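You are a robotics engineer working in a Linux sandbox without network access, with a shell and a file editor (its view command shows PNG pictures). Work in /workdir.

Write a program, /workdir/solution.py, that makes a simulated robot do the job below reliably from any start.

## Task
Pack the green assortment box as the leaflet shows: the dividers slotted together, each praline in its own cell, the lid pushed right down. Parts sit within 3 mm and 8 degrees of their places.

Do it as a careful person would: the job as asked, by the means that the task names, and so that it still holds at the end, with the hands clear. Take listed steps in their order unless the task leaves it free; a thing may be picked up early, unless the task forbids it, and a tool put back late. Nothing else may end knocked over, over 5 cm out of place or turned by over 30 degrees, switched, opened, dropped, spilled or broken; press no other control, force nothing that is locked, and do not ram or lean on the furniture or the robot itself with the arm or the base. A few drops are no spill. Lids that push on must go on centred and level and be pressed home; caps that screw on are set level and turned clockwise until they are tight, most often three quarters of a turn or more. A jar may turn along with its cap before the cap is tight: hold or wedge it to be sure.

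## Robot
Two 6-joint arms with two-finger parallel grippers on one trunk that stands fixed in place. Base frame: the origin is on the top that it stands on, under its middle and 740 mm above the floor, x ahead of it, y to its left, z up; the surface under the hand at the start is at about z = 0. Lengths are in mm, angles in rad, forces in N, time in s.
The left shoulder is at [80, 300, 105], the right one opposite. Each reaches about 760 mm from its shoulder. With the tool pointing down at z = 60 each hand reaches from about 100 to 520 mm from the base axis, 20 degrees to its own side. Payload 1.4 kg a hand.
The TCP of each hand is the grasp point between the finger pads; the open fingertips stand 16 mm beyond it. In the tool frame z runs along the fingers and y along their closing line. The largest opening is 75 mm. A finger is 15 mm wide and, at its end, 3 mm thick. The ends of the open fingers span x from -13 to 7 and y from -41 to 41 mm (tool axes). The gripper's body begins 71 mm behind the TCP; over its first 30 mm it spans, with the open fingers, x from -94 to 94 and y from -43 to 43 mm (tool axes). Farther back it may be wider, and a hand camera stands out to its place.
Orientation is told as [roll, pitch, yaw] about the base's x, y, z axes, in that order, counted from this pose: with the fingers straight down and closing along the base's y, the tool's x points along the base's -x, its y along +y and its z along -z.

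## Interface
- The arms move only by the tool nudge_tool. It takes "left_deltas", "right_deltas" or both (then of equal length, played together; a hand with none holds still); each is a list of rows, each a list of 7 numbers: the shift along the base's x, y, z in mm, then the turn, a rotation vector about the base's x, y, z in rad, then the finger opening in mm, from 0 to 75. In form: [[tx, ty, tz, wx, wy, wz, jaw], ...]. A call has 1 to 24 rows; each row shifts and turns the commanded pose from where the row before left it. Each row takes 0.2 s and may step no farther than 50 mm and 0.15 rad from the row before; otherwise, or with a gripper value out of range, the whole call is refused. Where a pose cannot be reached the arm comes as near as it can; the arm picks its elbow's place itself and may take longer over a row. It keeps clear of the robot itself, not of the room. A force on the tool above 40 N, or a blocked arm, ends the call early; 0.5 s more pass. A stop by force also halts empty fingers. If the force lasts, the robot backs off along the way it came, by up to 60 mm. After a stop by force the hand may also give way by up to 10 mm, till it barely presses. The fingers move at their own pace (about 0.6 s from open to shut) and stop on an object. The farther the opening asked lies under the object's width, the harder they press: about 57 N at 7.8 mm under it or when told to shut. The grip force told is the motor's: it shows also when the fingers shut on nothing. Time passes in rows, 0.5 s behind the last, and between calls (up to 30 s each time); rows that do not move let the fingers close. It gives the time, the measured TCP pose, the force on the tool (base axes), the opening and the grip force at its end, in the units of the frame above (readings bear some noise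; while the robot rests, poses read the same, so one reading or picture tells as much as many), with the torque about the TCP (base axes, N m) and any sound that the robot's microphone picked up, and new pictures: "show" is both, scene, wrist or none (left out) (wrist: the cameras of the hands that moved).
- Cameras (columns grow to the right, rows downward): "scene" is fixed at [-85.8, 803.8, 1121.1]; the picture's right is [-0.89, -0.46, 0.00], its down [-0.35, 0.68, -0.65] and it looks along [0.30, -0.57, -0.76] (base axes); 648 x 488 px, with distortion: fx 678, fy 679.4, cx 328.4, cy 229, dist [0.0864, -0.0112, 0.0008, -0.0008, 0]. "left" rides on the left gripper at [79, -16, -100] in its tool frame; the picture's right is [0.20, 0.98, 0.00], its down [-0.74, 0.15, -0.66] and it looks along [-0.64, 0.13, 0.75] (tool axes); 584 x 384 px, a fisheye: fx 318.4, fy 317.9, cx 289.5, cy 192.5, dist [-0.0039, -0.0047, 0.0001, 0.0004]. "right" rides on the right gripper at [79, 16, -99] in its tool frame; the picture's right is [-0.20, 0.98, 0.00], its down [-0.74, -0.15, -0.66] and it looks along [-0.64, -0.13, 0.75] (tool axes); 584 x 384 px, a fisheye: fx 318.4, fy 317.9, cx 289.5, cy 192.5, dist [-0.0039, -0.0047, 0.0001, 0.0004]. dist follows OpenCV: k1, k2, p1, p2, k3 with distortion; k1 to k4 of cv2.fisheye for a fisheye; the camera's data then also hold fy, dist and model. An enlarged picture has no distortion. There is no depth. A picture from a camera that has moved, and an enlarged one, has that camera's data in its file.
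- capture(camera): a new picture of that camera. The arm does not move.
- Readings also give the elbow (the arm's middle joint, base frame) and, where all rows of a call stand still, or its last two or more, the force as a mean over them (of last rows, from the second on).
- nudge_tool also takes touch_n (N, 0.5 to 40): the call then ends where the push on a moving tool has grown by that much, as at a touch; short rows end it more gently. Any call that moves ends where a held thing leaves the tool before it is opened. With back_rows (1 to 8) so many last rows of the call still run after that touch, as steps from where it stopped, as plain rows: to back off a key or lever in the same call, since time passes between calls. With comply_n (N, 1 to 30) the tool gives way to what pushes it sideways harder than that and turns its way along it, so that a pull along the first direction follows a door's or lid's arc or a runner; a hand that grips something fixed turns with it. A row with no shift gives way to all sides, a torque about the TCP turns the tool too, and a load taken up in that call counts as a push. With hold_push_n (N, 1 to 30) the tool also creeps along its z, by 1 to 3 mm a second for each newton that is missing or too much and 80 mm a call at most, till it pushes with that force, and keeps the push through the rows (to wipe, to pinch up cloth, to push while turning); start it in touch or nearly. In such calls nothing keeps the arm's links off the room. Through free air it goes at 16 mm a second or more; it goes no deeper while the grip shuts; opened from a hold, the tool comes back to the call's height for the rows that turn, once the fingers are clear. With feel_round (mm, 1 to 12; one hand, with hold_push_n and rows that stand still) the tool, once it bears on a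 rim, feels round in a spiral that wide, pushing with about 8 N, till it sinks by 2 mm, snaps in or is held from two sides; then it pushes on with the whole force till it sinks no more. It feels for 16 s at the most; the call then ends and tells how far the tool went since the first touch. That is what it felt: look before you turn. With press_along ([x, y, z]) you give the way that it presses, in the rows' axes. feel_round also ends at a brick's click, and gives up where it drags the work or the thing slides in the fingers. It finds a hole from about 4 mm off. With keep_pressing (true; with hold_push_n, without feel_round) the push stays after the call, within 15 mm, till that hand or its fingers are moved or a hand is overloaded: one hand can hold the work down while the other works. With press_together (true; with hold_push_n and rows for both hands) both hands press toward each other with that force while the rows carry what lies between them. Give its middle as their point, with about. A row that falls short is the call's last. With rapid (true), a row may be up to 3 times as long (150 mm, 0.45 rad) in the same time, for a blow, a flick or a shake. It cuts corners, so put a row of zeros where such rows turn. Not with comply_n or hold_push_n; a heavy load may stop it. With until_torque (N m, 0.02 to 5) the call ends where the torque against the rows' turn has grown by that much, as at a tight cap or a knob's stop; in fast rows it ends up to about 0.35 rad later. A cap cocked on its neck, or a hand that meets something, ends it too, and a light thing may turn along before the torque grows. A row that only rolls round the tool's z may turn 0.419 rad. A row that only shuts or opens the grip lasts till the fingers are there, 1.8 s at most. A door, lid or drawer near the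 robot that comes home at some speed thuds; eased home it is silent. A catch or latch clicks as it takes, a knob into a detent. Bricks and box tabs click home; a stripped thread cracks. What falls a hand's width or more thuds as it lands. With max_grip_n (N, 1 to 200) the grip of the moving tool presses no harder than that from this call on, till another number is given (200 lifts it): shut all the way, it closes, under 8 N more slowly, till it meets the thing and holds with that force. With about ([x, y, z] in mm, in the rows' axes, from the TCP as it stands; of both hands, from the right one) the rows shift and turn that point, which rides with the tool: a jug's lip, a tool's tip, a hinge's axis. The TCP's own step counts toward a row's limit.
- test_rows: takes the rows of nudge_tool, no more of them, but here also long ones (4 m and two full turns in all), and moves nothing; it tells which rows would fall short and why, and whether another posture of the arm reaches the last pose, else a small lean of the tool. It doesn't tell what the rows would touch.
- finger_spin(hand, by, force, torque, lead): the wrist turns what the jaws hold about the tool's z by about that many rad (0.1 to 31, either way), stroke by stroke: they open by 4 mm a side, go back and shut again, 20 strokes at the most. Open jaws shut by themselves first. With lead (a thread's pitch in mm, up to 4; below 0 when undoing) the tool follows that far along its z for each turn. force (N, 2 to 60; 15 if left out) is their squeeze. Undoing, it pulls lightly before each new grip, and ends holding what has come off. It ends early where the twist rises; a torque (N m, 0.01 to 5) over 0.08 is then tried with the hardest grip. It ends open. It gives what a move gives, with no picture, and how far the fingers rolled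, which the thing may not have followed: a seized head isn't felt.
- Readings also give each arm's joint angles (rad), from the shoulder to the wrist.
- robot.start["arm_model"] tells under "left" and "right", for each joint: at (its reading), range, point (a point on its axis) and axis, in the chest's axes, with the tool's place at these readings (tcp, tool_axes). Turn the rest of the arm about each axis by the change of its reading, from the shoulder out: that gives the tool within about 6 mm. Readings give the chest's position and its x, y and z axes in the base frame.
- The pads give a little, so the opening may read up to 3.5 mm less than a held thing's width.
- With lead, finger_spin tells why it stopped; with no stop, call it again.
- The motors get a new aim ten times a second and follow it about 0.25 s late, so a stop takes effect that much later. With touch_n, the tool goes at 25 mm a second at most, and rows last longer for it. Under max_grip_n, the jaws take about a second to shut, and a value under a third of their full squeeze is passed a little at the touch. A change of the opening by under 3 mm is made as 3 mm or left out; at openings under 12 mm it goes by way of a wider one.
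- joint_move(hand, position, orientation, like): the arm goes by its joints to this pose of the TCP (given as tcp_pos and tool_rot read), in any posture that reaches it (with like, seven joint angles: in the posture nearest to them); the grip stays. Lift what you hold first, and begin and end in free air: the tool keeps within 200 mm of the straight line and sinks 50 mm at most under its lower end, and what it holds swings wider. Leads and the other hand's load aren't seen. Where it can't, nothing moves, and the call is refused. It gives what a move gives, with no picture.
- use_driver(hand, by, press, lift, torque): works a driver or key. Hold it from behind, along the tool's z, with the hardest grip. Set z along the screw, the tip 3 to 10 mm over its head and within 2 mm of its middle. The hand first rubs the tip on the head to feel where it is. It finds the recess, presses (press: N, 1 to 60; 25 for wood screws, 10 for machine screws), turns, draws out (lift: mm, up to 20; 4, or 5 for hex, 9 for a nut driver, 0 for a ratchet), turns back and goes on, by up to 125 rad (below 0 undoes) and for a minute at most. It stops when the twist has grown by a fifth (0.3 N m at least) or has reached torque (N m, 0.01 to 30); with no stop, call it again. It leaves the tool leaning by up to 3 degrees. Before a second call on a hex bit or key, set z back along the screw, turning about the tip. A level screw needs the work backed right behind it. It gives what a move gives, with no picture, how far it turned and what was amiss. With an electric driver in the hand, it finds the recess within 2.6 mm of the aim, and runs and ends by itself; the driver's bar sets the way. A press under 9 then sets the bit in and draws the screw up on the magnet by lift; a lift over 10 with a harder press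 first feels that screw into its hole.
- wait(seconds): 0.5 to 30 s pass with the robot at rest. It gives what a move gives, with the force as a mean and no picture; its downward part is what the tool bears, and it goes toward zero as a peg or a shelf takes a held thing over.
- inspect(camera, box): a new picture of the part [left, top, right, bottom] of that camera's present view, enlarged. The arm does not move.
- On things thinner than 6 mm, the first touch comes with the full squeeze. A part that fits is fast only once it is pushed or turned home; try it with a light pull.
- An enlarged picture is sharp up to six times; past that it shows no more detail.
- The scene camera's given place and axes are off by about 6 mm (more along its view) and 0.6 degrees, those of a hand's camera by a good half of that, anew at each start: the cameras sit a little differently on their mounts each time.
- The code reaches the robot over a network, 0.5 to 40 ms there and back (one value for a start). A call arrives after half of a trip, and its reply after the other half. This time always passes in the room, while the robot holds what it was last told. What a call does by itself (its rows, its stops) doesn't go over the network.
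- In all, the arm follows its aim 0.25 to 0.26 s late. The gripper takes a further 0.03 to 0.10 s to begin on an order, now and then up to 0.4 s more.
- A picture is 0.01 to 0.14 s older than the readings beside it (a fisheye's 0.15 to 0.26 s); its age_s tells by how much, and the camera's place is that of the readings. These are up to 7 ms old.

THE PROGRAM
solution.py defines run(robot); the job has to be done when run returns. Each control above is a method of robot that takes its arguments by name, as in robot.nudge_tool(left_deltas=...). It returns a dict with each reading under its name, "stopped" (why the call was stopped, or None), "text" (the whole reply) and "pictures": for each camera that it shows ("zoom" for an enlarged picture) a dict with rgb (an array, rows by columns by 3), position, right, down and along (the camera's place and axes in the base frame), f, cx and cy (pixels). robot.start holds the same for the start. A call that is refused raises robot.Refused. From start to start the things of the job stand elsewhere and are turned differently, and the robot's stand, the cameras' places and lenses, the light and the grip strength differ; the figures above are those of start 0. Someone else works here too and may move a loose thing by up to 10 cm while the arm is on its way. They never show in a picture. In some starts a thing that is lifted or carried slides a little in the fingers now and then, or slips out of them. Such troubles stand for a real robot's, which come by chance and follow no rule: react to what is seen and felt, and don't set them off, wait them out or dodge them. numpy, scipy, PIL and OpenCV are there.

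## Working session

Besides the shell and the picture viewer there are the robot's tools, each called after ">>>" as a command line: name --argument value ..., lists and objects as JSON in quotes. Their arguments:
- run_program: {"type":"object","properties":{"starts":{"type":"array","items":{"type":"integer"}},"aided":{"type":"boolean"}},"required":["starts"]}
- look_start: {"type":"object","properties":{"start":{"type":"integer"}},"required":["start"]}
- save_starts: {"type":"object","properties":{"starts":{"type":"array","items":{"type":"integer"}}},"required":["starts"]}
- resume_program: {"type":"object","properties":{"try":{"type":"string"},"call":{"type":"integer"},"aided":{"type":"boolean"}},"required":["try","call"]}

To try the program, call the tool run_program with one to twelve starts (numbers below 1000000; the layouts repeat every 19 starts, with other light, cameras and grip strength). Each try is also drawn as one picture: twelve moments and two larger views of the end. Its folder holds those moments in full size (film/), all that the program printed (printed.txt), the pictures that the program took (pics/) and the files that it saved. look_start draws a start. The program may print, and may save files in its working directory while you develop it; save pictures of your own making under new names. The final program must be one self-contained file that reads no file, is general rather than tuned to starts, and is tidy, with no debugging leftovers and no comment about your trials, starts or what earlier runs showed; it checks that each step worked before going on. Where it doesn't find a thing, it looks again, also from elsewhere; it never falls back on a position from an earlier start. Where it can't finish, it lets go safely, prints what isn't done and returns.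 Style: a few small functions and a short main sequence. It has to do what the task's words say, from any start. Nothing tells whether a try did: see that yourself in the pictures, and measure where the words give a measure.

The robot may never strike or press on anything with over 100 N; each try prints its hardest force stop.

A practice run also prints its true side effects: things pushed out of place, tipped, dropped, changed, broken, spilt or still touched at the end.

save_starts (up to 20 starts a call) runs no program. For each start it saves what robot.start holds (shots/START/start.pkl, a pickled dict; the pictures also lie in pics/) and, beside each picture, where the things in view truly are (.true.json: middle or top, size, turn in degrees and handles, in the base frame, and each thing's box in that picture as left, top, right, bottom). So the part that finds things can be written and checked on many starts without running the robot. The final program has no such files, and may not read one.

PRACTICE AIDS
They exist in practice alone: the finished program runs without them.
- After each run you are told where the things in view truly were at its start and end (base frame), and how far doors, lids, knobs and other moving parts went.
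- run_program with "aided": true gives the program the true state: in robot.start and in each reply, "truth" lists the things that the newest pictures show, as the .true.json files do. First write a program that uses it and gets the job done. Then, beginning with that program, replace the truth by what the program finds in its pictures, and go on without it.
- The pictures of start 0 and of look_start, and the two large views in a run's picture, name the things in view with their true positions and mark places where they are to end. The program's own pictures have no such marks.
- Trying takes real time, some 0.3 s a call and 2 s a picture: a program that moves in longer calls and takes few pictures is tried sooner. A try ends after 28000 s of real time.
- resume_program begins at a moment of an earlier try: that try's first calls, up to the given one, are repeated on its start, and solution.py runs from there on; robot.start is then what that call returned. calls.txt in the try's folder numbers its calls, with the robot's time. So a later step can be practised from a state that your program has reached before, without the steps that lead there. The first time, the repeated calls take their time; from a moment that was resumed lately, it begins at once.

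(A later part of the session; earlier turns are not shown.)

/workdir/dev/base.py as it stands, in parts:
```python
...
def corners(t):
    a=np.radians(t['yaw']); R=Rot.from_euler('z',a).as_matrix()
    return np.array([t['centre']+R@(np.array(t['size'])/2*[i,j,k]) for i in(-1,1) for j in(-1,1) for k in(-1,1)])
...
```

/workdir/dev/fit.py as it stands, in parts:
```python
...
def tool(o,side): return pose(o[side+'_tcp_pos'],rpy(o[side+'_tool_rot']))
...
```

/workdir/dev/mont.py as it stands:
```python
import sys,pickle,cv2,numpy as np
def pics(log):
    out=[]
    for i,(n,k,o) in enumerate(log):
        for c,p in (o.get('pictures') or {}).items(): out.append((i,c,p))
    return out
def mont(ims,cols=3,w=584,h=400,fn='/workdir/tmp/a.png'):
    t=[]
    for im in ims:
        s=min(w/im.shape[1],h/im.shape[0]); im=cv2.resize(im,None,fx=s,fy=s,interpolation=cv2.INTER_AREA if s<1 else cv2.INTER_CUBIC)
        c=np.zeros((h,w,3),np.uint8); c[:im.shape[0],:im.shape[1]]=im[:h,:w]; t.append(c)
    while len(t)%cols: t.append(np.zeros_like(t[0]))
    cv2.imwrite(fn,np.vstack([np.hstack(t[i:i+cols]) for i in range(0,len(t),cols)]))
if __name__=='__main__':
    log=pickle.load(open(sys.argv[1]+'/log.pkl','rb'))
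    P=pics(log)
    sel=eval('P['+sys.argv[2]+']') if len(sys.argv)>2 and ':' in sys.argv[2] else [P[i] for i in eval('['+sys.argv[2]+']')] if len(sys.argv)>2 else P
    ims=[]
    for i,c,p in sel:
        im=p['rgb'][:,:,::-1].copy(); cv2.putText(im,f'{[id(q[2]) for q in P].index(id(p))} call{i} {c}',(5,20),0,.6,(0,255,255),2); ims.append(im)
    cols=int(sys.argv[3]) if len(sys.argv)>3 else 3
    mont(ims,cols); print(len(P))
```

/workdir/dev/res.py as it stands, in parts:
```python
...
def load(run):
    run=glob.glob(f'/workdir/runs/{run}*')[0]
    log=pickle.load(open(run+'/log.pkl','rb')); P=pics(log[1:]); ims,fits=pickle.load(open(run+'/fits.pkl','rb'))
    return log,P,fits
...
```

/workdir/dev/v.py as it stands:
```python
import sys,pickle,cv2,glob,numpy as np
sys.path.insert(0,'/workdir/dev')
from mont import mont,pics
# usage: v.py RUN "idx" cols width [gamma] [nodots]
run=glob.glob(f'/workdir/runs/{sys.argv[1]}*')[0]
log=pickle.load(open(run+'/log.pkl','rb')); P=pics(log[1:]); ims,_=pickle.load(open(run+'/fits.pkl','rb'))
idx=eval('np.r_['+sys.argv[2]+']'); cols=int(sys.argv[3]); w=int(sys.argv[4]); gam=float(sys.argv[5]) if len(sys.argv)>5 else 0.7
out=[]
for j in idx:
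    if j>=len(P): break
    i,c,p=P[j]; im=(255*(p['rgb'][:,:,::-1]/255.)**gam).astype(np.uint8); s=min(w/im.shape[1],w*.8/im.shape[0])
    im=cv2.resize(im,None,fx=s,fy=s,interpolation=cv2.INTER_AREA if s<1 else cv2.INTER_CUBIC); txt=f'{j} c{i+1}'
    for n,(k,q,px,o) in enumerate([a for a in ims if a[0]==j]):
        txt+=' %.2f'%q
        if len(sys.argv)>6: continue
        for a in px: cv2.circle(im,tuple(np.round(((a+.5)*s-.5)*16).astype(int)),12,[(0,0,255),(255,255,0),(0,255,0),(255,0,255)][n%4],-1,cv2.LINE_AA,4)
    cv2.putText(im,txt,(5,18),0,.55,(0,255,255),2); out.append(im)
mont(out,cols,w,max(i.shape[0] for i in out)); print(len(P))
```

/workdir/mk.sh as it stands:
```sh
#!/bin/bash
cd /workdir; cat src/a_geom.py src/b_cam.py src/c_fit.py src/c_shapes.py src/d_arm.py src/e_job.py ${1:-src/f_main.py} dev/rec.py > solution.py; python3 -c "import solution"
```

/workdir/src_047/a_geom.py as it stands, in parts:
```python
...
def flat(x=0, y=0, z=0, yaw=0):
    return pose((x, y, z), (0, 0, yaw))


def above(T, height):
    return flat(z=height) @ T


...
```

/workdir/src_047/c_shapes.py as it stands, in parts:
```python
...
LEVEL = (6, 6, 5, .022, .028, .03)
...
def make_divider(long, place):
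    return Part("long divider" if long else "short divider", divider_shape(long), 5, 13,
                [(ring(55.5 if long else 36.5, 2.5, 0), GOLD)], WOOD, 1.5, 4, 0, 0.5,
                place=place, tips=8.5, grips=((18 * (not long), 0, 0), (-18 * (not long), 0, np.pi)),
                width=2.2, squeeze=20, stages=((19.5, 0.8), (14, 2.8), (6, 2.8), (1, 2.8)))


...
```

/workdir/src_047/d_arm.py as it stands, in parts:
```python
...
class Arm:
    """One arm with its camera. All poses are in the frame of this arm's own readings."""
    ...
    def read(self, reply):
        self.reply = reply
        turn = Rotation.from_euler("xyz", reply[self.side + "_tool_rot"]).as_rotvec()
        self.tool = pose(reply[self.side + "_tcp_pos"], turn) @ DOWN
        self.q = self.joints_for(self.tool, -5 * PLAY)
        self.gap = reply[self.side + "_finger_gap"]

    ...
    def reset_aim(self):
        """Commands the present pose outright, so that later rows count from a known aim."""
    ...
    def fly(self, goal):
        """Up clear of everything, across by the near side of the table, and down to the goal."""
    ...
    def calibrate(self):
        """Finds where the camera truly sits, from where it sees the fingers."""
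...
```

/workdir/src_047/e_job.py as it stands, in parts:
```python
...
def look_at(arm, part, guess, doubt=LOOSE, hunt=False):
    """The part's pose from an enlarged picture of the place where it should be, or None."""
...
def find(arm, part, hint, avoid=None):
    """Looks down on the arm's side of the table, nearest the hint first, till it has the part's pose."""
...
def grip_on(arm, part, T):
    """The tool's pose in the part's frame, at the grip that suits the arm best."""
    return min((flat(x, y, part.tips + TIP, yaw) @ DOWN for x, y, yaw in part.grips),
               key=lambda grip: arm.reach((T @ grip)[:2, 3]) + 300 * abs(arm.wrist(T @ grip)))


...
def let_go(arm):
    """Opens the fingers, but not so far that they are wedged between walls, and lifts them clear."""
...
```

>>> run_program --starts '[122,123,124,125,126,127,128,129,130,131,132,133]'

```text
start 122: the program ran to its end; ended at 823 s after 752 calls; force stops 0; side effects: none; picture: runs/048_start122/film.png
truly, at the start (base frame, mm): assortment box middle [249.0, -59.0, 11.0], turned -148.0 degrees; long divider middle [248.0, 226.0, 14.0], turned -83.0 degrees; dark praline middle [274.0, -301.0, 16.0], turned -76.0 degrees; white praline middle [224.0, -227.0, 16.0], turned -144.0 degrees; raspberry praline middle [260.0, -359.0, 16.0], turned -59.0 degrees; pistachio praline middle [196.0, -343.0, 16.0], turned -110.0 degrees; orange praline middle [289.0, -242.0, 16.0], turned -93.0 degrees; violet praline middle [210.0, -285.0, 16.0], turned -127.0 degrees; assortment box lid middle [327.0, 260.0, 35.0], turned -72.0 degrees; praline tray middle [242.0, -293.0, 4.0], turned -104.0 degrees; divider rack middle [243.0, 226.0, 5.0], turned -83.0 degrees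; leaflet middle [509.0, -78.0, 133.0], turned -99.0 degrees
truly, at the end (base frame, mm): assortment box middle [205.0, -33.0, 11.0], turned -148.0 degrees; long divider middle [206.0, -32.0, 13.0], turned -148.0 degrees; short divider middle [190.0, -43.0, 13.0], turned -58.0 degrees; short divider middle [222.0, -22.0, 13.0], turned -58.0 degrees; dark praline middle [162.0, -35.0, 16.0], turned 34.0 degrees; white praline middle [195.0, -17.0, 16.0], turned -149.0 degrees; raspberry praline middle [228.0, 4.0, 16.0], turned 31.0 degrees; pistachio praline middle [182.0, -69.0, 16.0], turned -149.0 degrees; orange praline middle [215.0, -49.0, 16.0], turned -148.0 degrees; violet praline middle [247.0, -31.0, 16.0], turned -148.0 degrees; assortment box lid middle [205.0, -33.0, 29.0], turned -148.0 degrees; praline tray middle [242.0, -293.0, 4.0], turned -104.0 degrees; divider rack middle [243.0, 226.0, 5.0], turned -83.0 degrees; leaflet middle [509.0, -78.0, 133.0], turned -99.0 degrees
Done: the box is packed and closed.

start 123: the program ran to its end; ended at 879 s after 768 calls; force stops 0; side effects: none; picture: runs/048_start123/film.png
truly, at the start (base frame, mm): assortment box middle [280.0, -123.0, 11.0], turned 119.0 degrees; long divider middle [284.0, 166.0, 14.0], turned -94.0 degrees; short divider middle [204.0, 172.0, 14.0], turned -94.0 degrees; short divider middle [244.0, 169.0, 14.0], turned -94.0 degrees; dark praline middle [339.0, -345.0, 16.0], turned -62.0 degrees; white praline middle [273.0, -285.0, 16.0], turned -130.0 degrees; raspberry praline middle [339.0, -405.0, 16.0], turned -45.0 degrees; pistachio praline middle [273.0, -405.0, 16.0], turned -96.0 degrees; orange praline middle [339.0, -285.0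, 16.0], turned -79.0 degrees; violet praline middle [273.0, -345.0, 16.0], turned -113.0 degrees; assortment box lid middle [383.0, 229.0, 32.0], turned -78.0 degrees; leaflet middle [513.0, -181.0, 133.0], turned -90.0 degrees; praline tray middle [306.0, -345.0, 4.0], turned -90.0 degrees; divider rack middle [279.0, 166.0, 5.0], turned -94.0 degrees
truly, at the end (base frame, mm): assortment box middle [217.0, -53.0, 11.0], turned 120.0 degrees; long divider middle [217.0, -52.0, 13.0], turned -60.0 degrees; short divider middle [226.0, -68.0, 13.0], turned -150.0 degrees; short divider middle [208.0, -35.0, 13.0], turned -150.0 degrees; dark praline middle [220.0, -95.0, 16.0], turned 120.0 degrees; white praline middle [201.0, -62.0, 16.0], turned -63.0 degrees; raspberry praline middle [181.0, -29.0, 16.0], turned 121.0 degrees; pistachio praline middle [253.0, -76.0, 16.0], turned 119.0 degrees; orange praline middle [235.0, -43.0, 16.0], turned 120.0 degrees; violet praline middle [215.0, -11.0, 16.0], turned -59.0 degrees; assortment box lid middle [216.0, -52.0, 29.0], turned -60.0 degrees; praline tray middle [306.0, -345.0, 4.0], turned -90.0 degrees; divider rack middle [280.0, 166.0, 5.0], turned -94.0 degrees; leaflet middle [513.0, -181.0, 133.0], turned -90.0 degrees
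Done: the box is packed and closed.

start 124: the program ran to its end; ended at 793 s after 677 calls; force stops 0; side effects: none; picture: runs/048_start124/film.png
truly, at the start (base frame, mm): assortment box middle [267.0, 14.0, 11.0], turned 130.0 degrees; long divider middle [305.0, 285.0, 14.0], turned -116.0 degrees; short divider middle [233.0, 320.0, 14.0], turned -116.0 degrees; short divider middle [269.0, 302.0, 14.0], turned -116.0 degrees; dark praline middle [332.0, -242.0, 16.0], turned -68.0 degrees; white praline middle [273.0, -175.0, 16.0], turned -136.0 degrees; raspberry praline middle [326.0, -302.0, 16.0], turned -51.0 degrees; pistachio praline middle [260.0, -294.0, 16.0], turned -102.0 degrees; orange praline middle [339.0, -182.0, 16.0], turned -85.0 degrees; violet praline middle [267.0, -235.0, 16.0], turned -119.0 degrees; assortment box lid middle [360.0, 259.0, 35.0], turned -116.0 degrees; divider rack middle [301.0, 287.0, 5.0], turned -116.0 degrees; praline tray middle [300.0, -238.0, 4.0], turned -96.0 degrees; leaflet middle [511.0, -85.0, 133.0], turned -89.0 degrees
truly, at the end (base frame, mm): assortment box middle [267.0, 15.0, 11.0], turned 130.0 degrees; long divider middle [267.0, 15.0, 13.0], turned 130.0 degrees; short divider middle [254.0, 29.0, 13.0], turned 40.0 degrees; short divider middle [279.0, 1.0, 13.0], turned 40.0 degrees; dark praline middle [276.0, -27.0, 16.0], turned 132.0 degrees; white praline middle [252.0, 3.0, 16.0], turned -49.0 degrees; raspberry praline middle [228.0, 33.0, 16.0], turned 129.0 degrees; pistachio praline middle [306.0, -1.0, 16.0], turned -50.0 degrees; orange praline middle [283.0, 27.0, 16.0], turned -51.0 degrees; violet praline middle [256.0, 56.0, 16.0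], turned -49.0 degrees; assortment box lid middle [266.0, 15.0, 29.0], turned 130.0 degrees; divider rack middle [296.0, 289.0, 5.0], turned -116.0 degrees; praline tray middle [300.0, -238.0, 4.0], turned -96.0 degrees; leaflet middle [511.0, -85.0, 133.0], turned -89.0 degrees
Done: the box is packed and closed.

start 125: the program ran to its end; ended at 746 s after 651 calls; force stops 0; side effects: none; picture: runs/048_start125/film.png
truly, at the start (base frame, mm): assortment box middle [239.0, -3.0, 11.0], turned -72.0 degrees; long divider middle [311.0, 245.0, 14.0], turned -90.0 degrees; short divider middle [231.0, 245.0, 14.0], turned -90.0 degrees; short divider middle [271.0, 245.0, 14.0], turned -90.0 degrees; dark praline middle [331.0, -230.0, 16.0], turned -68.0 degrees; white praline middle [271.0, -164.0, 16.0], turned -136.0 degrees; raspberry praline middle [325.0, -289.0, 16.0], turned -51.0 degrees; pistachio praline middle [259.0, -283.0, 16.0], turned -102.0 degrees; orange praline middle [336.0, -170.0, 16.0], turned -85.0 degrees; violet praline middle [265.0, -223.0, 16.0], turned -119.0 degrees; assortment box lid middle [385.0, 166.0, 33.0], turned -95.0 degrees; divider rack middle [306.0, 245.0, 5.0], turned -90.0 degrees; praline tray middle [298.0, -226.0, 4.0], turned -96.0 degrees; leaflet middle [555.0, 34.0, 133.0], turned -89.0 degrees
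truly, at the end (base frame, mm): assortment box middle [239.0, -4.0, 11.0], turned -73.0 degrees; long divider middle [239.0, -4.0, 13.0], turned -73.0 degrees; short divider middle [244.0, -23.0, 13.0], turned 17.0 degrees; short divider middle [234.0, 14.0, 13.0], turned 17.0 degrees; dark praline middle [233.0, -46.0, 16.0], turned 107.0 degrees; white praline middle [221.0, -11.0, 16.0], turned -76.0 degrees; raspberry praline middle [209.0, 25.0, 16.0], turned 109.0 degrees; pistachio praline middle [267.0, -33.0, 16.0], turned -73.0 degrees; orange praline middle [257.0, 1.0, 16.0], turned -72.0 degrees; violet praline middle [246.0, 38.0, 16.0], turned -72.0 degrees; assortment box lid middle [239.0, -4.0, 29.0], turned -73.0 degrees; divider rack middle [309.0, 245.0, 5.0], turned -90.0 degrees; praline tray middle [298.0, -226.0, 4.0], turned -96.0 degrees; leaflet middle [555.0, 34.0, 133.0], turned -89.0 degrees
Done: the box is packed and closed.

start 126: the program ran to its end; ended at 896 s after 795 calls; force stops 0; side effects: none; picture: runs/048_start126/film.png
truly, at the start (base frame, mm): assortment box middle [304.0, 2.0, 11.0], turned -47.0 degrees; long divider middle [297.0, 266.0, 14.0], turned -100.0 degrees; short divider middle [219.0, 280.0, 14.0], turned -100.0 degrees; short divider middle [258.0, 273.0, 14.0], turned -100.0 degrees; dark praline middle [339.0, -245.0, 16.0], turned -62.0 degrees; white praline middle [273.0, -185.0, 16.0], turned -130.0 degrees; raspberry praline middle [339.0, -305.0, 16.0], turned -45.0 degrees; pistachio praline middle [273.0, -305.0, 16.0], turned -96.0 degrees; orange praline middle [339.0, -185.0, 16.0], turned -79.0 degrees; violet praline middle [273.0, -245.0, 16.0],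 turned -113.0 degrees; assortment box lid middle [403.0, 298.0, 34.0], turned -161.0 degrees; divider rack middle [292.0, 267.0, 5.0], turned -100.0 degrees; praline tray middle [306.0, -245.0, 4.0], turned -90.0 degrees; leaflet middle [568.0, -22.0, 133.0], turned -90.0 degrees
truly, at the end (base frame, mm): assortment box middle [206.0, 6.0, 11.0], turned -46.0 degrees; long divider middle [206.0, 6.0, 13.0], turned 134.0 degrees; short divider middle [219.0, -8.0, 13.0], turned 43.0 degrees; short divider middle [193.0, 19.0, 13.0], turned 44.0 degrees; dark praline middle [219.0, -33.0, 16.0], turned 135.0 degrees; white praline middle [192.0, -6.0, 16.0], turned -46.0 degrees; raspberry praline middle [166.0, 21.0, 16.0], turned 132.0 degrees; pistachio praline middle [246.0, -8.0, 16.0], turned -47.0 degrees; orange praline middle [220.0, 20.0, 16.0], turned -46.0 degrees; violet praline middle [194.0, 48.0, 16.0], turned -45.0 degrees; assortment box lid middle [206.0, 7.0, 29.0], turned 134.0 degrees; divider rack middle [292.0, 267.0, 5.0], turned -100.0 degrees; praline tray middle [306.0, -245.0, 4.0], turned -90.0 degrees; leaflet middle [568.0, -22.0, 133.0], turned -90.0 degrees
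Done: the box is packed and closed.

start 127: the program ran to its end; ended at 822 s after 691 calls; force stops 0; side effects: none; picture: runs/048_start127/film.png
truly, at the start (base frame, mm): assortment box middle [325.0, 13.0, 11.0], turned 78.0 degrees; long divider middle [314.0, 253.0, 14.0], turned -98.0 degrees; short divider middle [235.0, 264.0, 14.0], turned -98.0 degrees; short divider middle [275.0, 258.0, 14.0], turned -98.0 degrees; dark praline middle [333.0, -242.0, 16.0], turned -69.0 degrees; white praline middle [276.0, -174.0, 16.0], turned -137.0 degrees; raspberry praline middle [326.0, -301.0, 16.0], turned -52.0 degrees; pistachio praline middle [260.0, -293.0, 16.0], turned -103.0 degrees; orange praline middle [341.0, -182.0, 16.0], turned -86.0 degrees; violet praline middle [268.0, -233.0, 16.0], turned -120.0 degrees; assortment box lid middle [385.0, 175.0, 33.0], turned -84.0 degrees; divider rack middle [309.0, 254.0, 5.0], turned -98.0 degrees; praline tray middle [301.0, -237.0, 4.0], turned -97.0 degrees; leaflet middle [570.0, -76.0, 133.0], turned -93.0 degrees
truly, at the end (base frame, mm): assortment box middle [194.0, 13.0, 11.0], turned 78.0 degrees; long divider middle [194.0, 14.0, 13.0], turned -102.0 degrees; short divider middle [190.0, -4.0, 13.0], turned -12.0 degrees; short divider middle [198.0, 33.0, 13.0], turned -12.0 degrees; dark praline middle [167.0, -21.0, 16.0], turned 79.0 degrees; white praline middle [175.0, 16.0, 16.0], turned -101.0 degrees; raspberry praline middle [183.0, 55.0, 16.0], turned 79.0 degrees; pistachio praline middle [204.0, -30.0, 16.0], turned -103.0 degrees; orange praline middle [212.0, 8.0, 16.0], turned -101.0 degrees; violet praline middle [221.0, 45.0, 16.0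], turned -101.0 degrees; assortment box lid middle [194.0, 14.0, 29.0], turned -102.0 degrees; divider rack middle [309.0, 254.0, 5.0], turned -98.0 degrees; praline tray middle [301.0, -237.0, 4.0], turned -97.0 degrees; leaflet middle [570.0, -76.0, 133.0], turned -93.0 degrees
Done: the box is packed and closed.

start 128: the program ran to its end; ended at 777 s after 706 calls; force stops 0; side effects: none; picture: runs/048_start128/film.png
truly, at the start (base frame, mm): assortment box middle [227.0, 57.0, 11.0], turned 171.0 degrees; long divider middle [296.0, 286.0, 14.0], turned -70.0 degrees; short divider middle [221.0, 259.0, 14.0], turned -70.0 degrees; short divider middle [259.0, 272.0, 14.0], turned -70.0 degrees; dark praline middle [338.0, -241.0, 16.0], turned -63.0 degrees; white praline middle [273.0, -181.0, 16.0], turned -131.0 degrees; raspberry praline middle [338.0, -301.0, 16.0], turned -46.0 degrees; pistachio praline middle [272.0, -301.0, 16.0], turned -97.0 degrees; orange praline middle [339.0, -181.0, 16.0], turned -80.0 degrees; violet praline middle [273.0, -241.0, 16.0], turned -114.0 degrees; assortment box lid middle [354.0, 306.0, 35.0], turned -70.0 degrees; divider rack middle [292.0, 284.0, 5.0], turned -70.0 degrees; praline tray middle [305.0, -241.0, 4.0], turned -91.0 degrees; leaflet middle [544.0, -122.0, 133.0], turned -82.0 degrees
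truly, at the end (base frame, mm): assortment box middle [227.0, 58.0, 11.0], turned 173.0 degrees; long divider middle [227.0, 58.0, 13.0], turned -7.0 degrees; short divider middle [246.0, 56.0, 13.0], turned -97.0 degrees; short divider middle [208.0, 60.0, 13.0], turned -97.0 degrees; dark praline middle [192.0, 82.0, 16.0], turned -7.0 degrees; white praline middle [228.0, 78.0, 16.0], turned 173.0 degrees; raspberry praline middle [266.0, 72.0, 16.0], turned -8.0 degrees; pistachio praline middle [186.0, 44.0, 16.0], turned 173.0 degrees; orange praline middle [225.0, 40.0, 16.0], turned 173.0 degrees; violet praline middle [262.0, 34.0, 16.0], turned 173.0 degrees; assortment box lid middle [228.0, 59.0, 29.0], turned -7.0 degrees; divider rack middle [293.0, 284.0, 5.0], turned -70.0 degrees; praline tray middle [305.0, -241.0, 4.0], turned -91.0 degrees; leaflet middle [544.0, -122.0, 133.0], turned -82.0 degrees
Done: the box is packed and closed.

start 129: the program ran to its end; ended at 812 s after 742 calls; force stops 0; side effects: none; picture: runs/048_start129/film.png
truly, at the start (base frame, mm): assortment box middle [258.0, 35.0, 11.0], turned 5.0 degrees; long divider middle [306.0, 239.0, 14.0], turned -101.0 degrees; short divider middle [227.0, 254.0, 14.0], turned -101.0 degrees; short divider middle [266.0, 246.0, 14.0], turned -101.0 degrees; dark praline middle [339.0, -245.0, 16.0], turned -62.0 degrees; white praline middle [273.0, -185.0, 16.0], turned -130.0 degrees; raspberry praline middle [339.0, -305.0, 16.0], turned -45.0 degrees; pistachio praline middle [273.0, -305.0, 16.0], turned -96.0 degrees; orange praline middle [339.0, -185.0, 16.0], turned -79.0 degrees; violet praline middle [273.0, -245.0, 16.0], turned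 -113.0 degrees; assortment box lid middle [390.0, 200.0, 35.0], turned 67.0 degrees; divider rack middle [301.0, 240.0, 5.0], turned -101.0 degrees; praline tray middle [306.0, -245.0, 4.0], turned -90.0 degrees; leaflet middle [569.0, -39.0, 133.0], turned -90.0 degrees
truly, at the end (base frame, mm): assortment box middle [258.0, 37.0, 11.0], turned 4.0 degrees; long divider middle [258.0, 37.0, 13.0], turned 4.0 degrees; short divider middle [240.0, 36.0, 13.0], turned -86.0 degrees; short divider middle [277.0, 39.0, 13.0], turned -86.0 degrees; dark praline middle [219.0, 54.0, 16.0], turned 3.0 degrees; white praline middle [256.0, 55.0, 16.0], turned -179.0 degrees; raspberry praline middle [296.0, 59.0, 16.0], turned 3.0 degrees; pistachio praline middle [220.0, 16.0, 16.0], turned -177.0 degrees; orange praline middle [260.0, 17.0, 16.0], turned -177.0 degrees; violet praline middle [298.0, 20.0, 16.0], turned -178.0 degrees; assortment box lid middle [258.0, 37.0, 29.0], turned 4.0 degrees; divider rack middle [303.0, 240.0, 5.0], turned -100.0 degrees; praline tray middle [306.0, -245.0, 4.0], turned -90.0 degrees; leaflet middle [569.0, -39.0, 133.0], turned -90.0 degrees
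Done: the box is packed and closed.

start 130: the program ran to its end; ended at 397 s after 321 calls; force stops 0; side effects: none; picture: runs/048_start130/film.png
truly, at the start (base frame, mm): assortment box middle [305.0, 144.0, 11.0], turned -19.0 degrees; long divider middle [291.0, 386.0, 14.0], turned -79.0 degrees; short divider middle [213.0, 370.0, 14.0], turned -79.0 degrees; short divider middle [252.0, 378.0, 14.0], turned -79.0 degrees; dark praline middle [339.0, -145.0, 16.0], turned -62.0 degrees; white praline middle [273.0, -85.0, 16.0], turned -130.0 degrees; raspberry praline middle [339.0, -205.0, 16.0], turned -45.0 degrees; pistachio praline middle [273.0, -205.0, 16.0], turned -96.0 degrees; orange praline middle [339.0, -85.0, 16.0], turned -79.0 degrees; violet praline middle [273.0, -145.0, 16.0], turned -113.0 degrees; assortment box lid middle [351.0, 398.0, 35.0], turned -79.0 degrees; divider rack middle [286.0, 385.0, 5.0], turned -79.0 degrees; praline tray middle [306.0, -145.0, 4.0], turned -90.0 degrees; leaflet middle [573.0, 101.0, 133.0], turned -97.0 degrees
truly, at the end (base frame, mm): assortment box middle [206.0, 33.0, 11.0], turned -19.0 degrees; long divider middle [206.0, 33.0, 13.0], turned 161.0 degrees; short divider middle [224.0, 28.0, 13.0], turned 71.0 degrees; short divider middle [250.0, 378.0, 14.0], turned -79.0 degrees; dark praline middle [339.0, -145.0, 16.0], turned -62.0 degrees; white praline middle [273.0, -85.0, 16.0], turned -130.0 degrees; raspberry praline middle [339.0, -205.0, 16.0], turned -45.0 degrees; pistachio praline middle [273.0, -205.0, 16.0], turned -96.0 degrees; orange praline middle [339.0, -85.0, 16.0], turned -79.0 degrees; violet praline middle [273.0, -145.0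, 16.0], turned -113.0 degrees; assortment box lid middle [349.0, 397.0, 35.0], turned -79.0 degrees; divider rack middle [284.0, 384.0, 5.0], turned -79.0 degrees; praline tray middle [306.0, -145.0, 4.0], turned -90.0 degrees; leaflet middle [573.0, 101.0, 133.0], turned -97.0 degrees
Trying the short divider again, since the short divider no longer lies as it did.
Trying the short divider again, since the short divider no longer lies as it did.
Trying the short divider again, since the short divider no longer lies as it did.
Trying the short divider again, since the short divider no longer lies as it did.
Trying the short divider again, since the short divider no longer lies as it did.
Trying the short divider again, since the short divider no longer lies as it did.
Trying the short divider again, since the short divider no longer lies as it did.
Trying the short divider again, since the short divider no longer lies as it did.
Trying the short divider again, since the short divider no longer lies as it did.
Trying the short divider again, since the short divider no longer lies as it did.
Stopped, since the short divider does not get into its place. Not done: short divider, raspberry praline, white praline, dark praline, pistachio praline, orange praline, violet praline, lid.

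start 131: the program ran to its end; ended at 719 s after 652 calls; force stops 0; side effects: none; picture: runs/048_start131/film.png
truly, at the start (base frame, mm): assortment box middle [218.0, 38.0, 11.0], turned -129.0 degrees; long divider middle [296.0, 260.0, 14.0], turned -114.0 degrees; short divider middle [223.0, 293.0, 14.0], turned -114.0 degrees; short divider middle [260.0, 277.0, 14.0], turned -114.0 degrees; dark praline middle [335.0, -254.0, 16.0], turned -64.0 degrees; white praline middle [271.0, -192.0, 16.0], turned -132.0 degrees; raspberry praline middle [332.0, -314.0, 16.0], turned -47.0 degrees; pistachio praline middle [267.0, -312.0, 16.0], turned -98.0 degrees; orange praline middle [337.0, -195.0, 16.0], turned -81.0 degrees; violet praline middle [269.0, -252.0, 16.0], turned -115.0 degrees; assortment box lid middle [352.0, 235.0, 35.0], turned -114.0 degrees; divider rack middle [292.0, 262.0, 5.0], turned -114.0 degrees; praline tray middle [302.0, -253.0, 4.0], turned -92.0 degrees; leaflet middle [557.0, -84.0, 133.0], turned -93.0 degrees
truly, at the end (base frame, mm): assortment box middle [219.0, 38.0, 11.0], turned -129.0 degrees; long divider middle [219.0, 38.0, 13.0], turned 50.0 degrees; short divider middle [207.0, 24.0, 13.0], turned 141.0 degrees; short divider middle [231.0, 53.0, 13.0], turned 141.0 degrees; dark praline middle [180.0, 21.0, 16.0], turned 51.0 degrees; white praline middle [205.0, 50.0, 16.0], turned -130.0 degrees; raspberry praline middle [228.0, 80.0, 16.0], turned 52.0 degrees; pistachio praline middle [208.0, -4.0, 16.0], turned -130.0 degrees; orange praline middle [233.0, 26.0, 16.0], turned -128.0 degrees; violet praline middle [258.0, 55.0, 16.0], turned -129.0 degrees; assortment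 box lid middle [219.0, 37.0, 29.0], turned 51.0 degrees; divider rack middle [294.0, 261.0, 5.0], turned -114.0 degrees; praline tray middle [302.0, -253.0, 4.0], turned -92.0 degrees; leaflet middle [557.0, -84.0, 133.0], turned -93.0 degrees
Done: the box is packed and closed.

start 132: the program ran to its end; ended at 828 s after 714 calls; force stops 0; side effects: none; picture: runs/048_start132/film.png
truly, at the start (base frame, mm): assortment box middle [292.0, -5.0, 11.0], turned -129.0 degrees; long divider middle [295.0, 292.0, 14.0], turned -96.0 degrees; short divider middle [215.0, 301.0, 14.0], turned -96.0 degrees; short divider middle [255.0, 296.0, 14.0], turned -96.0 degrees; dark praline middle [339.0, -245.0, 16.0], turned -62.0 degrees; white praline middle [273.0, -185.0, 16.0], turned -130.0 degrees; raspberry praline middle [339.0, -305.0, 16.0], turned -45.0 degrees; pistachio praline middle [273.0, -305.0, 16.0], turned -96.0 degrees; orange praline middle [339.0, -185.0, 16.0], turned -79.0 degrees; violet praline middle [273.0, -245.0, 16.0], turned -113.0 degrees; assortment box lid middle [401.0, 371.0, 30.0], turned 144.0 degrees; divider rack middle [290.0, 293.0, 5.0], turned -96.0 degrees; praline tray middle [306.0, -245.0, 4.0], turned -90.0 degrees; leaflet middle [521.0, -62.0, 133.0], turned -85.0 degrees
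truly, at the end (base frame, mm): assortment box middle [210.0, -9.0, 11.0], turned -129.0 degrees; long divider middle [210.0, -8.0, 13.0], turned 51.0 degrees; short divider middle [198.0, -23.0, 13.0], turned 141.0 degrees; short divider middle [222.0, 6.0, 13.0], turned 141.0 degrees; dark praline middle [171.0, -27.0, 16.0], turned 51.0 degrees; white praline middle [195.0, 4.0, 16.0], turned -129.0 degrees; raspberry praline middle [220.0, 34.0, 16.0], turned 51.0 degrees; pistachio praline middle [200.0, -51.0, 16.0], turned -130.0 degrees; orange praline middle [225.0, -20.0, 16.0], turned -128.0 degrees; violet praline middle [248.0, 8.0, 16.0], turned -129.0 degrees; assortment box lid middle [209.0, -8.0, 29.0], turned 51.0 degrees; divider rack middle [290.0, 292.0, 5.0], turned -96.0 degrees; praline tray middle [306.0, -245.0, 4.0], turned -90.0 degrees; leaflet middle [521.0, -62.0, 133.0], turned -85.0 degrees
Done: the box is packed and closed.

start 133: the program ran to its end; ended at 968 s after 875 calls; force stops 0; side effects: none; picture: runs/048_start133/film.png
truly, at the start (base frame, mm): assortment box middle [309.0, -24.0, 11.0], turned -22.0 degrees; long divider middle [286.0, 320.0, 14.0], turned -85.0 degrees; short divider middle [206.0, 313.0, 14.0], turned -85.0 degrees; short divider middle [246.0, 316.0, 14.0], turned -85.0 degrees; dark praline middle [339.0, -233.0, 16.0], turned -62.0 degrees; white praline middle [273.0, -173.0, 16.0], turned -130.0 degrees; raspberry praline middle [338.0, -293.0, 16.0], turned -45.0 degrees; pistachio praline middle [272.0, -293.0, 16.0], turned -96.0 degrees; orange praline middle [339.0, -173.0, 16.0], turned -79.0 degrees; violet praline middle [273.0, -233.0, 16.0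], turned -113.0 degrees; assortment box lid middle [366.0, 378.0, 33.0], turned 8.0 degrees; praline tray middle [306.0, -233.0, 4.0], turned -90.0 degrees; divider rack middle [281.0, 319.0, 5.0], turned -85.0 degrees; leaflet middle [569.0, -24.0, 133.0], turned -100.0 degrees
truly, at the end (base frame, mm): assortment box middle [201.0, -26.0, 11.0], turned -21.0 degrees; long divider middle [201.0, -26.0, 13.0], turned 159.0 degrees; short divider middle [219.0, -33.0, 13.0], turned 69.0 degrees; short divider middle [184.0, -19.0, 13.0], turned 68.0 degrees; dark praline middle [230.0, -57.0, 16.0], turned -20.0 degrees; white praline middle [194.0, -45.0, 16.0], turned 159.0 degrees; raspberry praline middle [159.0, -30.0, 16.0], turned 157.0 degrees; pistachio praline middle [244.0, -23.0, 16.0], turned 159.0 degrees; orange praline middle [207.0, -9.0, 16.0], turned 159.0 degrees; violet praline middle [173.0, 6.0, 16.0], turned -21.0 degrees; assortment box lid middle [201.0, -26.0, 29.0], turned -21.0 degrees; divider rack middle [282.0, 319.0, 5.0], turned -86.0 degrees; praline tray middle [306.0, -233.0, 4.0], turned -90.0 degrees; leaflet middle [569.0, -24.0, 133.0], turned -100.0 degrees
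Trying the short divider again, since the short divider no longer lies as it did.
Trying the short divider again, since the short divider no longer lies as it did.
Done: the box is packed and closed.
```

```bash
cd /workdir && ./mk.sh && ls runs/048_start130/pics | wc -l; ls runs/048_start130/pics | tail -12; tail -25 runs/048_start130/calls.txt | cut -c1-150
```

```text
164
335_left.json
335_left.png
337_zoom.json
337_zoom.png
340_zoom.json
340_zoom.png
346_left.json
346_left.png
349_zoom.json
349_zoom.png
352_zoom.json
352_zoom.png
297 361.6 s nudge_tool
298 361.6 s capture
299 363.7 s nudge_tool
300 363.7 s inspect
301 367.6 s nudge_tool
302 368.4 s joint_move
303 368.4 s inspect
304 369.5 s nudge_tool
305 370.4 s nudge_tool
306 372.0 s nudge_tool
307 373.3 s nudge_tool
308 376.8 s nudge_tool
309 376.8 s capture
310 378.5 s nudge_tool
311 378.5 s inspect
312 382.4 s nudge_tool
313 383.1 s joint_move
314 383.1 s inspect
315 384.3 s nudge_tool
316 385.2 s nudge_tool
317 386.8 s nudge_tool
318 388.1 s nudge_tool
319 393.4 s nudge_tool
320 394.3 s nudge_tool
321 396.9 s nudge_tool
```

>>> run_program --starts '[130,133]' --aided true

```text
start 130: the program ran to its end; ended at 808 s after 700 calls; force stops 0; side effects: none; picture: runs/049_start130/film.png
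truly, at the start (base frame, mm): assortment box middle [305.0, 144.0, 11.0], turned -19.0 degrees; long divider middle [291.0, 386.0, 14.0], turned -79.0 degrees; short divider middle [213.0, 370.0, 14.0], turned -79.0 degrees; short divider middle [252.0, 378.0, 14.0], turned -79.0 degrees; dark praline middle [339.0, -145.0, 16.0], turned -62.0 degrees; white praline middle [273.0, -85.0, 16.0], turned -130.0 degrees; raspberry praline middle [339.0, -205.0, 16.0], turned -45.0 degrees; pistachio praline middle [273.0, -205.0, 16.0], turned -96.0 degrees; orange praline middle [339.0, -85.0, 16.0], turned -79.0 degrees; violet praline middle [273.0, -145.0, 16.0], turned -113.0 degrees; assortment box lid middle [351.0, 398.0, 35.0], turned -79.0 degrees; divider rack middle [286.0, 385.0, 5.0], turned -79.0 degrees; praline tray middle [306.0, -145.0, 4.0], turned -90.0 degrees; leaflet middle [573.0, 101.0, 133.0], turned -97.0 degrees
truly, at the end (base frame, mm): assortment box middle [204.0, 30.0, 11.0], turned -19.0 degrees; long divider middle [204.0, 30.0, 13.0], turned 161.0 degrees; short divider middle [222.0, 23.0, 13.0], turned 71.0 degrees; short divider middle [186.0, 36.0, 13.0], turned 71.0 degrees; dark praline middle [234.0, -1.0, 16.0], turned 161.0 degrees; white praline middle [198.0, 11.0, 16.0], turned 161.0 degrees; raspberry praline middle [162.0, 24.0, 16.0], turned 159.0 degrees; pistachio praline middle [245.0, 37.0, 16.0], turned 161.0 degrees; orange praline middle [211.0, 47.0, 16.0], turned 160.0 degrees; violet praline middle [175.0, 60.0, 16.0], turned -18.0 degrees; assortment box lid middle [204.0, 29.0, 29.0], turned 161.0 degrees; divider rack middle [286.0, 385.0, 5.0], turned -79.0 degrees; praline tray middle [306.0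, -145.0, 4.0], turned -90.0 degrees; leaflet middle [573.0, 101.0, 133.0], turned -97.0 degrees
Done: the box is packed and closed.

start 133: the program ran to its end; ended at 926 s after 846 calls; force stops 0; side effects: none; picture: runs/049_start133/film.png
truly, at the start (base frame, mm): assortment box middle [309.0, -24.0, 11.0], turned -22.0 degrees; long divider middle [286.0, 320.0, 14.0], turned -85.0 degrees; short divider middle [206.0, 313.0, 14.0], turned -85.0 degrees; short divider middle [246.0, 316.0, 14.0], turned -85.0 degrees; dark praline middle [339.0, -233.0, 16.0], turned -62.0 degrees; white praline middle [273.0, -173.0, 16.0], turned -130.0 degrees; raspberry praline middle [338.0, -293.0, 16.0], turned -45.0 degrees; pistachio praline middle [272.0, -293.0, 16.0], turned -96.0 degrees; orange praline middle [339.0, -173.0, 16.0], turned -79.0 degrees; violet praline middle [273.0, -233.0, 16.0], turned -113.0 degrees; assortment box lid middle [366.0, 378.0, 33.0], turned 8.0 degrees; praline tray middle [306.0, -233.0, 4.0], turned -90.0 degrees; divider rack middle [281.0, 319.0, 5.0], turned -85.0 degrees; leaflet middle [569.0, -24.0, 133.0], turned -100.0 degrees
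truly, at the end (base frame, mm): assortment box middle [201.0, -27.0, 11.0], turned -21.0 degrees; long divider middle [200.0, -27.0, 13.0], turned 159.0 degrees; short divider middle [218.0, -34.0, 13.0], turned 68.0 degrees; short divider middle [183.0, -20.0, 13.0], turned 69.0 degrees; dark praline middle [229.0, -60.0, 16.0], turned -21.0 degrees; white praline middle [194.0, -45.0, 16.0], turned 158.0 degrees; raspberry praline middle [158.0, -31.0, 16.0], turned 157.0 degrees; pistachio praline middle [244.0, -23.0, 16.0], turned 159.0 degrees; orange praline middle [207.0, -10.0, 16.0], turned 158.0 degrees; violet praline middle [172.0, 4.0, 16.0], turned -21.0 degrees; assortment box lid middle [200.0, -28.0, 29.0], turned -21.0 degrees; divider rack middle [283.0, 319.0, 5.0], turned -85.0 degrees; praline tray middle [306.0, -233.0, 4.0], turned -90.0 degrees; leaflet middle [569.0, -24.0, 133.0], turned -100.0 degrees
Done: the box is packed and closed.
```

```bash
cd /workdir && ls runs/048_start130/pics/*.png | xargs -n1 basename | tr '\n' ' '; cat runs/048_start130/pics/340_zoom.json | tr -d ' \n' | cut -c1-700; echo; python3 - <<'E'
import glob,cv2,sys
sys.path.insert(0,'/workdir/dev')
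from mont import mont
F=sorted(glob.glob('/workdir/runs/048_start130/pics/*.png'))
ims=[]
for f in F[-9:]:
    im=cv2.imread(f); cv2.putText(im,f.split('/')[-1],(5,20),0,.6,(0,255,255),2); ims.append(im)
mont(ims,3,500,400)
E
```

```text
000_left.png 000_right.png 000_scene.png 002_zoom.png 004_zoom.png 009_left.png 012_zoom.png 016_right.png 018_zoom.png 023_zoom.png 030_zoom.png 055_left.png 057_zoom.png 061_right.png 064_zoom.png 068_zoom.png 070_left.png 072_zoom.png 076_zoom.png 084_zoom.png 098_zoom.png 099_zoom.png 111_zoom.png 112_zoom.png 117_zoom.png 118_zoom.png 127_zoom.png 128_zoom.png 131_zoom.png 132_zoom.png 140_zoom.png 141_zoom.png 144_left.png 146_zoom.png 149_zoom.png 156_zoom.png 180_zoom.png 181_zoom.png 192_zoom.png 193_zoom.png 201_zoom.png 202_zoom.png 205_zoom.png 206_zoom.png 215_zoom.png 216_zoom.png 222_zoom.png 223_zoom.png 228_zoom.png 229_zoom.png 236_zoom.png 237_zoom.png 240_left.png 242_zoom.png 245_zoom.png 252_left.png 254_zoom.png 257_zoom.png 264_left.png 266_zoom.png 269_zoom.png 276_left.png 278_zoom.png 281_zoom.png 287_left.png 290_zoom.png 293_zoom.png 299_left.png 301_zoom.png 305_zoom.png 311_left.png 313_zoom.png 316_zoom.png 323_left.png 325_zoom.png 328_zoom.png 335_left.png 337_zoom.png 340_zoom.png 346_left.png 349_zoom.png 352_zoom.png {"position":[284.9,312.8,169.7],"right":[-0.9259,-0.3578,0.1217],"down":[-0.2013,0.7394,0.6424],"along":[-0.3199,0.5703,-0.7565],"f":873.2,"cx":290.2,"cy":610.0,"age_s":0.223}
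```

View /workdir/tmp/a.png

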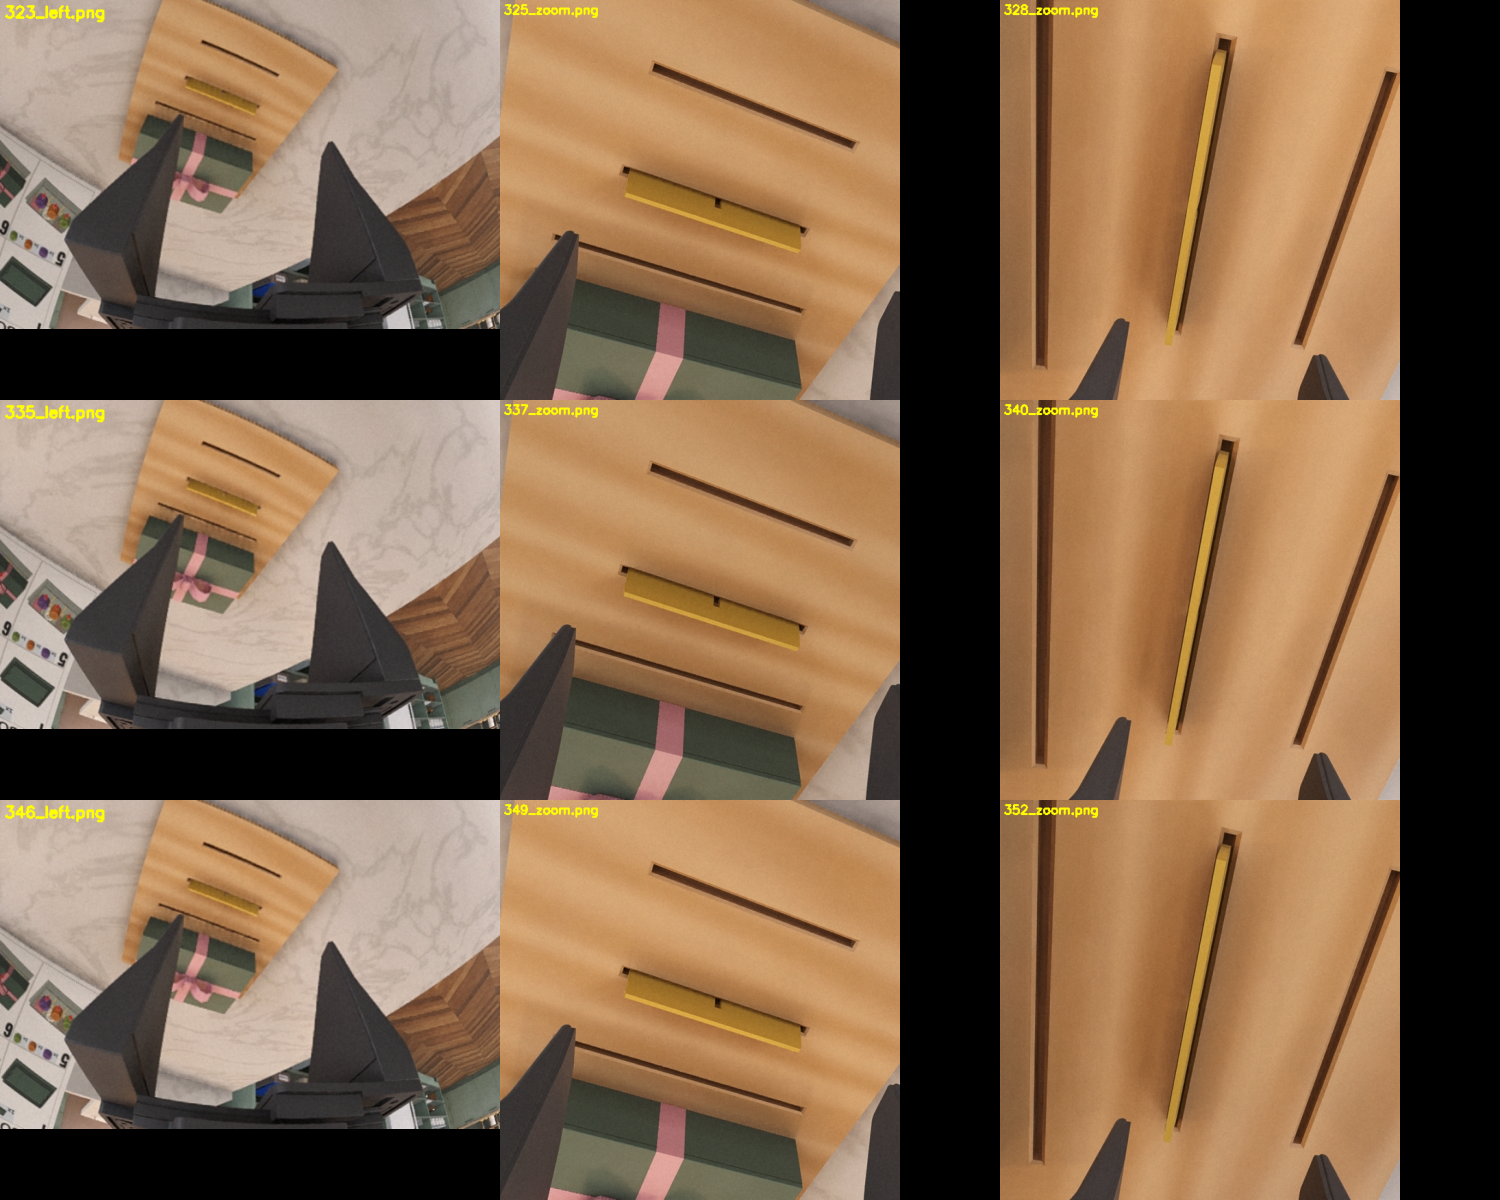

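```bash
cd /workdir && grep capture runs/048_start130/calls.txt | tail -11 | head -3; cat > dev/m_res.py <<'E'
import pickle
def run(robot):
    base=pickle.load(open('/workdir/runs/049_start130/log.pkl','rb'))[0][2]
    now=robot.start; robot.start=base
    left=Arm(robot,'left'); left.read(now); left.calibrate()
    part=make_divider(False,flat())
    for k in range(3):
        T=find(left,part,np.array([280,255.]) if k==0 else left.tool[:2,3])
        grip, depth = grip_on(left, part, T), part.shape.corners[:, 2].max() - part.tips
        left.jaw = part.width + 40
        left.fly(above(T @ grip, depth + 36)); left.reset_aim()
        print('RETRY',look_at(left,part,T,LEVEL) is not None)
        let_go(left)
E
./mk.sh dev/m_res.py; sed -n 205,222p runs/048_start130/calls.txt | tr '\n' ';'
```

```text
122 150.8 s capture
210 241.7 s capture
221 257.2 s capture
205 234.8 s nudge_tool;206 235.9 s nudge_tool;207 235.9 s inspect;208 236.1 s inspect;209 241.7 s nudge_tool;210 241.7 s capture;211 244.3 s nudge_tool;212 244.3 s inspect;213 248.2 s nudge_tool;214 248.9 s joint_move;215 249.0 s inspect;216 250.1 s nudge_tool;217 250.8 s nudge_tool;218 252.3 s nudge_tool;219 253.7 s nudge_tool;220 257.2 s nudge_tool;221 257.2 s capture;222 259.2 s nudge_tool;
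```

>>> resume_program --try "048_start130" --call 209 --aided true

```text
start 130: the program ran to its end; ended at 285 s after 35 calls; force stops 0; side effects: none; picture: runs/050_start130/film.png
truly, at the start (base frame, mm): assortment box middle [305.0, 144.0, 11.0], turned -19.0 degrees; long divider middle [291.0, 386.0, 14.0], turned -79.0 degrees; short divider middle [213.0, 370.0, 14.0], turned -79.0 degrees; short divider middle [252.0, 378.0, 14.0], turned -79.0 degrees; dark praline middle [339.0, -145.0, 16.0], turned -62.0 degrees; white praline middle [273.0, -85.0, 16.0], turned -130.0 degrees; raspberry praline middle [339.0, -205.0, 16.0], turned -45.0 degrees; pistachio praline middle [273.0, -205.0, 16.0], turned -96.0 degrees; orange praline middle [339.0, -85.0, 16.0], turned -79.0 degrees; violet praline middle [273.0, -145.0, 16.0], turned -113.0 degrees; assortment box lid middle [351.0, 398.0, 35.0], turned -79.0 degrees; divider rack middle [286.0, 385.0, 5.0], turned -79.0 degrees; praline tray middle [306.0, -145.0, 4.0], turned -90.0 degrees; leaflet middle [573.0, 101.0, 133.0], turned -97.0 degrees
truly, at the end (base frame, mm): assortment box middle [206.0, 33.0, 11.0], turned -19.0 degrees; long divider middle [206.0, 33.0, 13.0], turned 161.0 degrees; short divider middle [224.0, 28.0, 13.0], turned 71.0 degrees; short divider middle [250.0, 378.0, 14.0], turned -79.0 degrees; dark praline middle [339.0, -145.0, 16.0], turned -62.0 degrees; white praline middle [273.0, -85.0, 16.0], turned -130.0 degrees; raspberry praline middle [339.0, -205.0, 16.0], turned -45.0 degrees; pistachio praline middle [273.0, -205.0, 16.0], turned -96.0 degrees; orange praline middle [339.0, -85.0, 16.0], turned -79.0 degrees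; violet praline middle [273.0, -145.0, 16.0], turned -113.0 degrees; assortment box lid middle [349.0, 397.0, 35.0], turned -79.0 degrees; divider rack middle [284.0, 384.0, 5.0], turned -79.0 degrees; praline tray middle [306.0, -145.0, 4.0], turned -90.0 degrees; leaflet middle [573.0, 101.0, 133.0], turned -97.0 degrees
RETRY False
RETRY False
RETRY False
```

```bash
cd /workdir && cut -c1-150 runs/050_start130/full.txt; python3 dev/v.py 050_start130 "2,3,6,9" 2 760 1.0
```

```text
[2] fit 400 [0] q 0.87 (0.82 0.92) tries 2 d [ 0.2  3.9 -2.8  0.   0.4  0.1] at [215. 273. 154.]
[6] fit 152 [2] q 0.78 (0.81 0.75) tries 2 d [ 0.2 -1.1 -1.8  5.3  1.7  0.5] at [246. 368.   3.]
[9] fit 152 [3] q 0.43 (0.32 0.54) tries 18 d [-2.8 -2.4 -0.3  0.6  0.2 -0.7] at [249. 366.   3.]
RETRY False
[17] fit 152 [5] q 0.75 (0.75 0.75) tries 2 d [ 1.  -2.  -2.3  5.1  2.   0.2] at [246. 369.   3.]
[20] fit 152 [6] q 0.37 (0.28 0.45) tries 18 d [-3.6 -2.3  0.6  0.5  0.1 -0.3] at [249. 366.   3.]
RETRY False
[28] fit 152 [8] q 0.74 (0.74 0.75) tries 2 d [ 0.2 -1.  -1.9  5.5  1.9  0. ] at [246. 368.   3.]
[31] fit 152 [9] q 0.45 (0.34 0.55) tries 18 d [-2.7 -2.2  0.1  0.6  0.1 -0.1] at [249. 366.   3.]
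RETRY False
10
```

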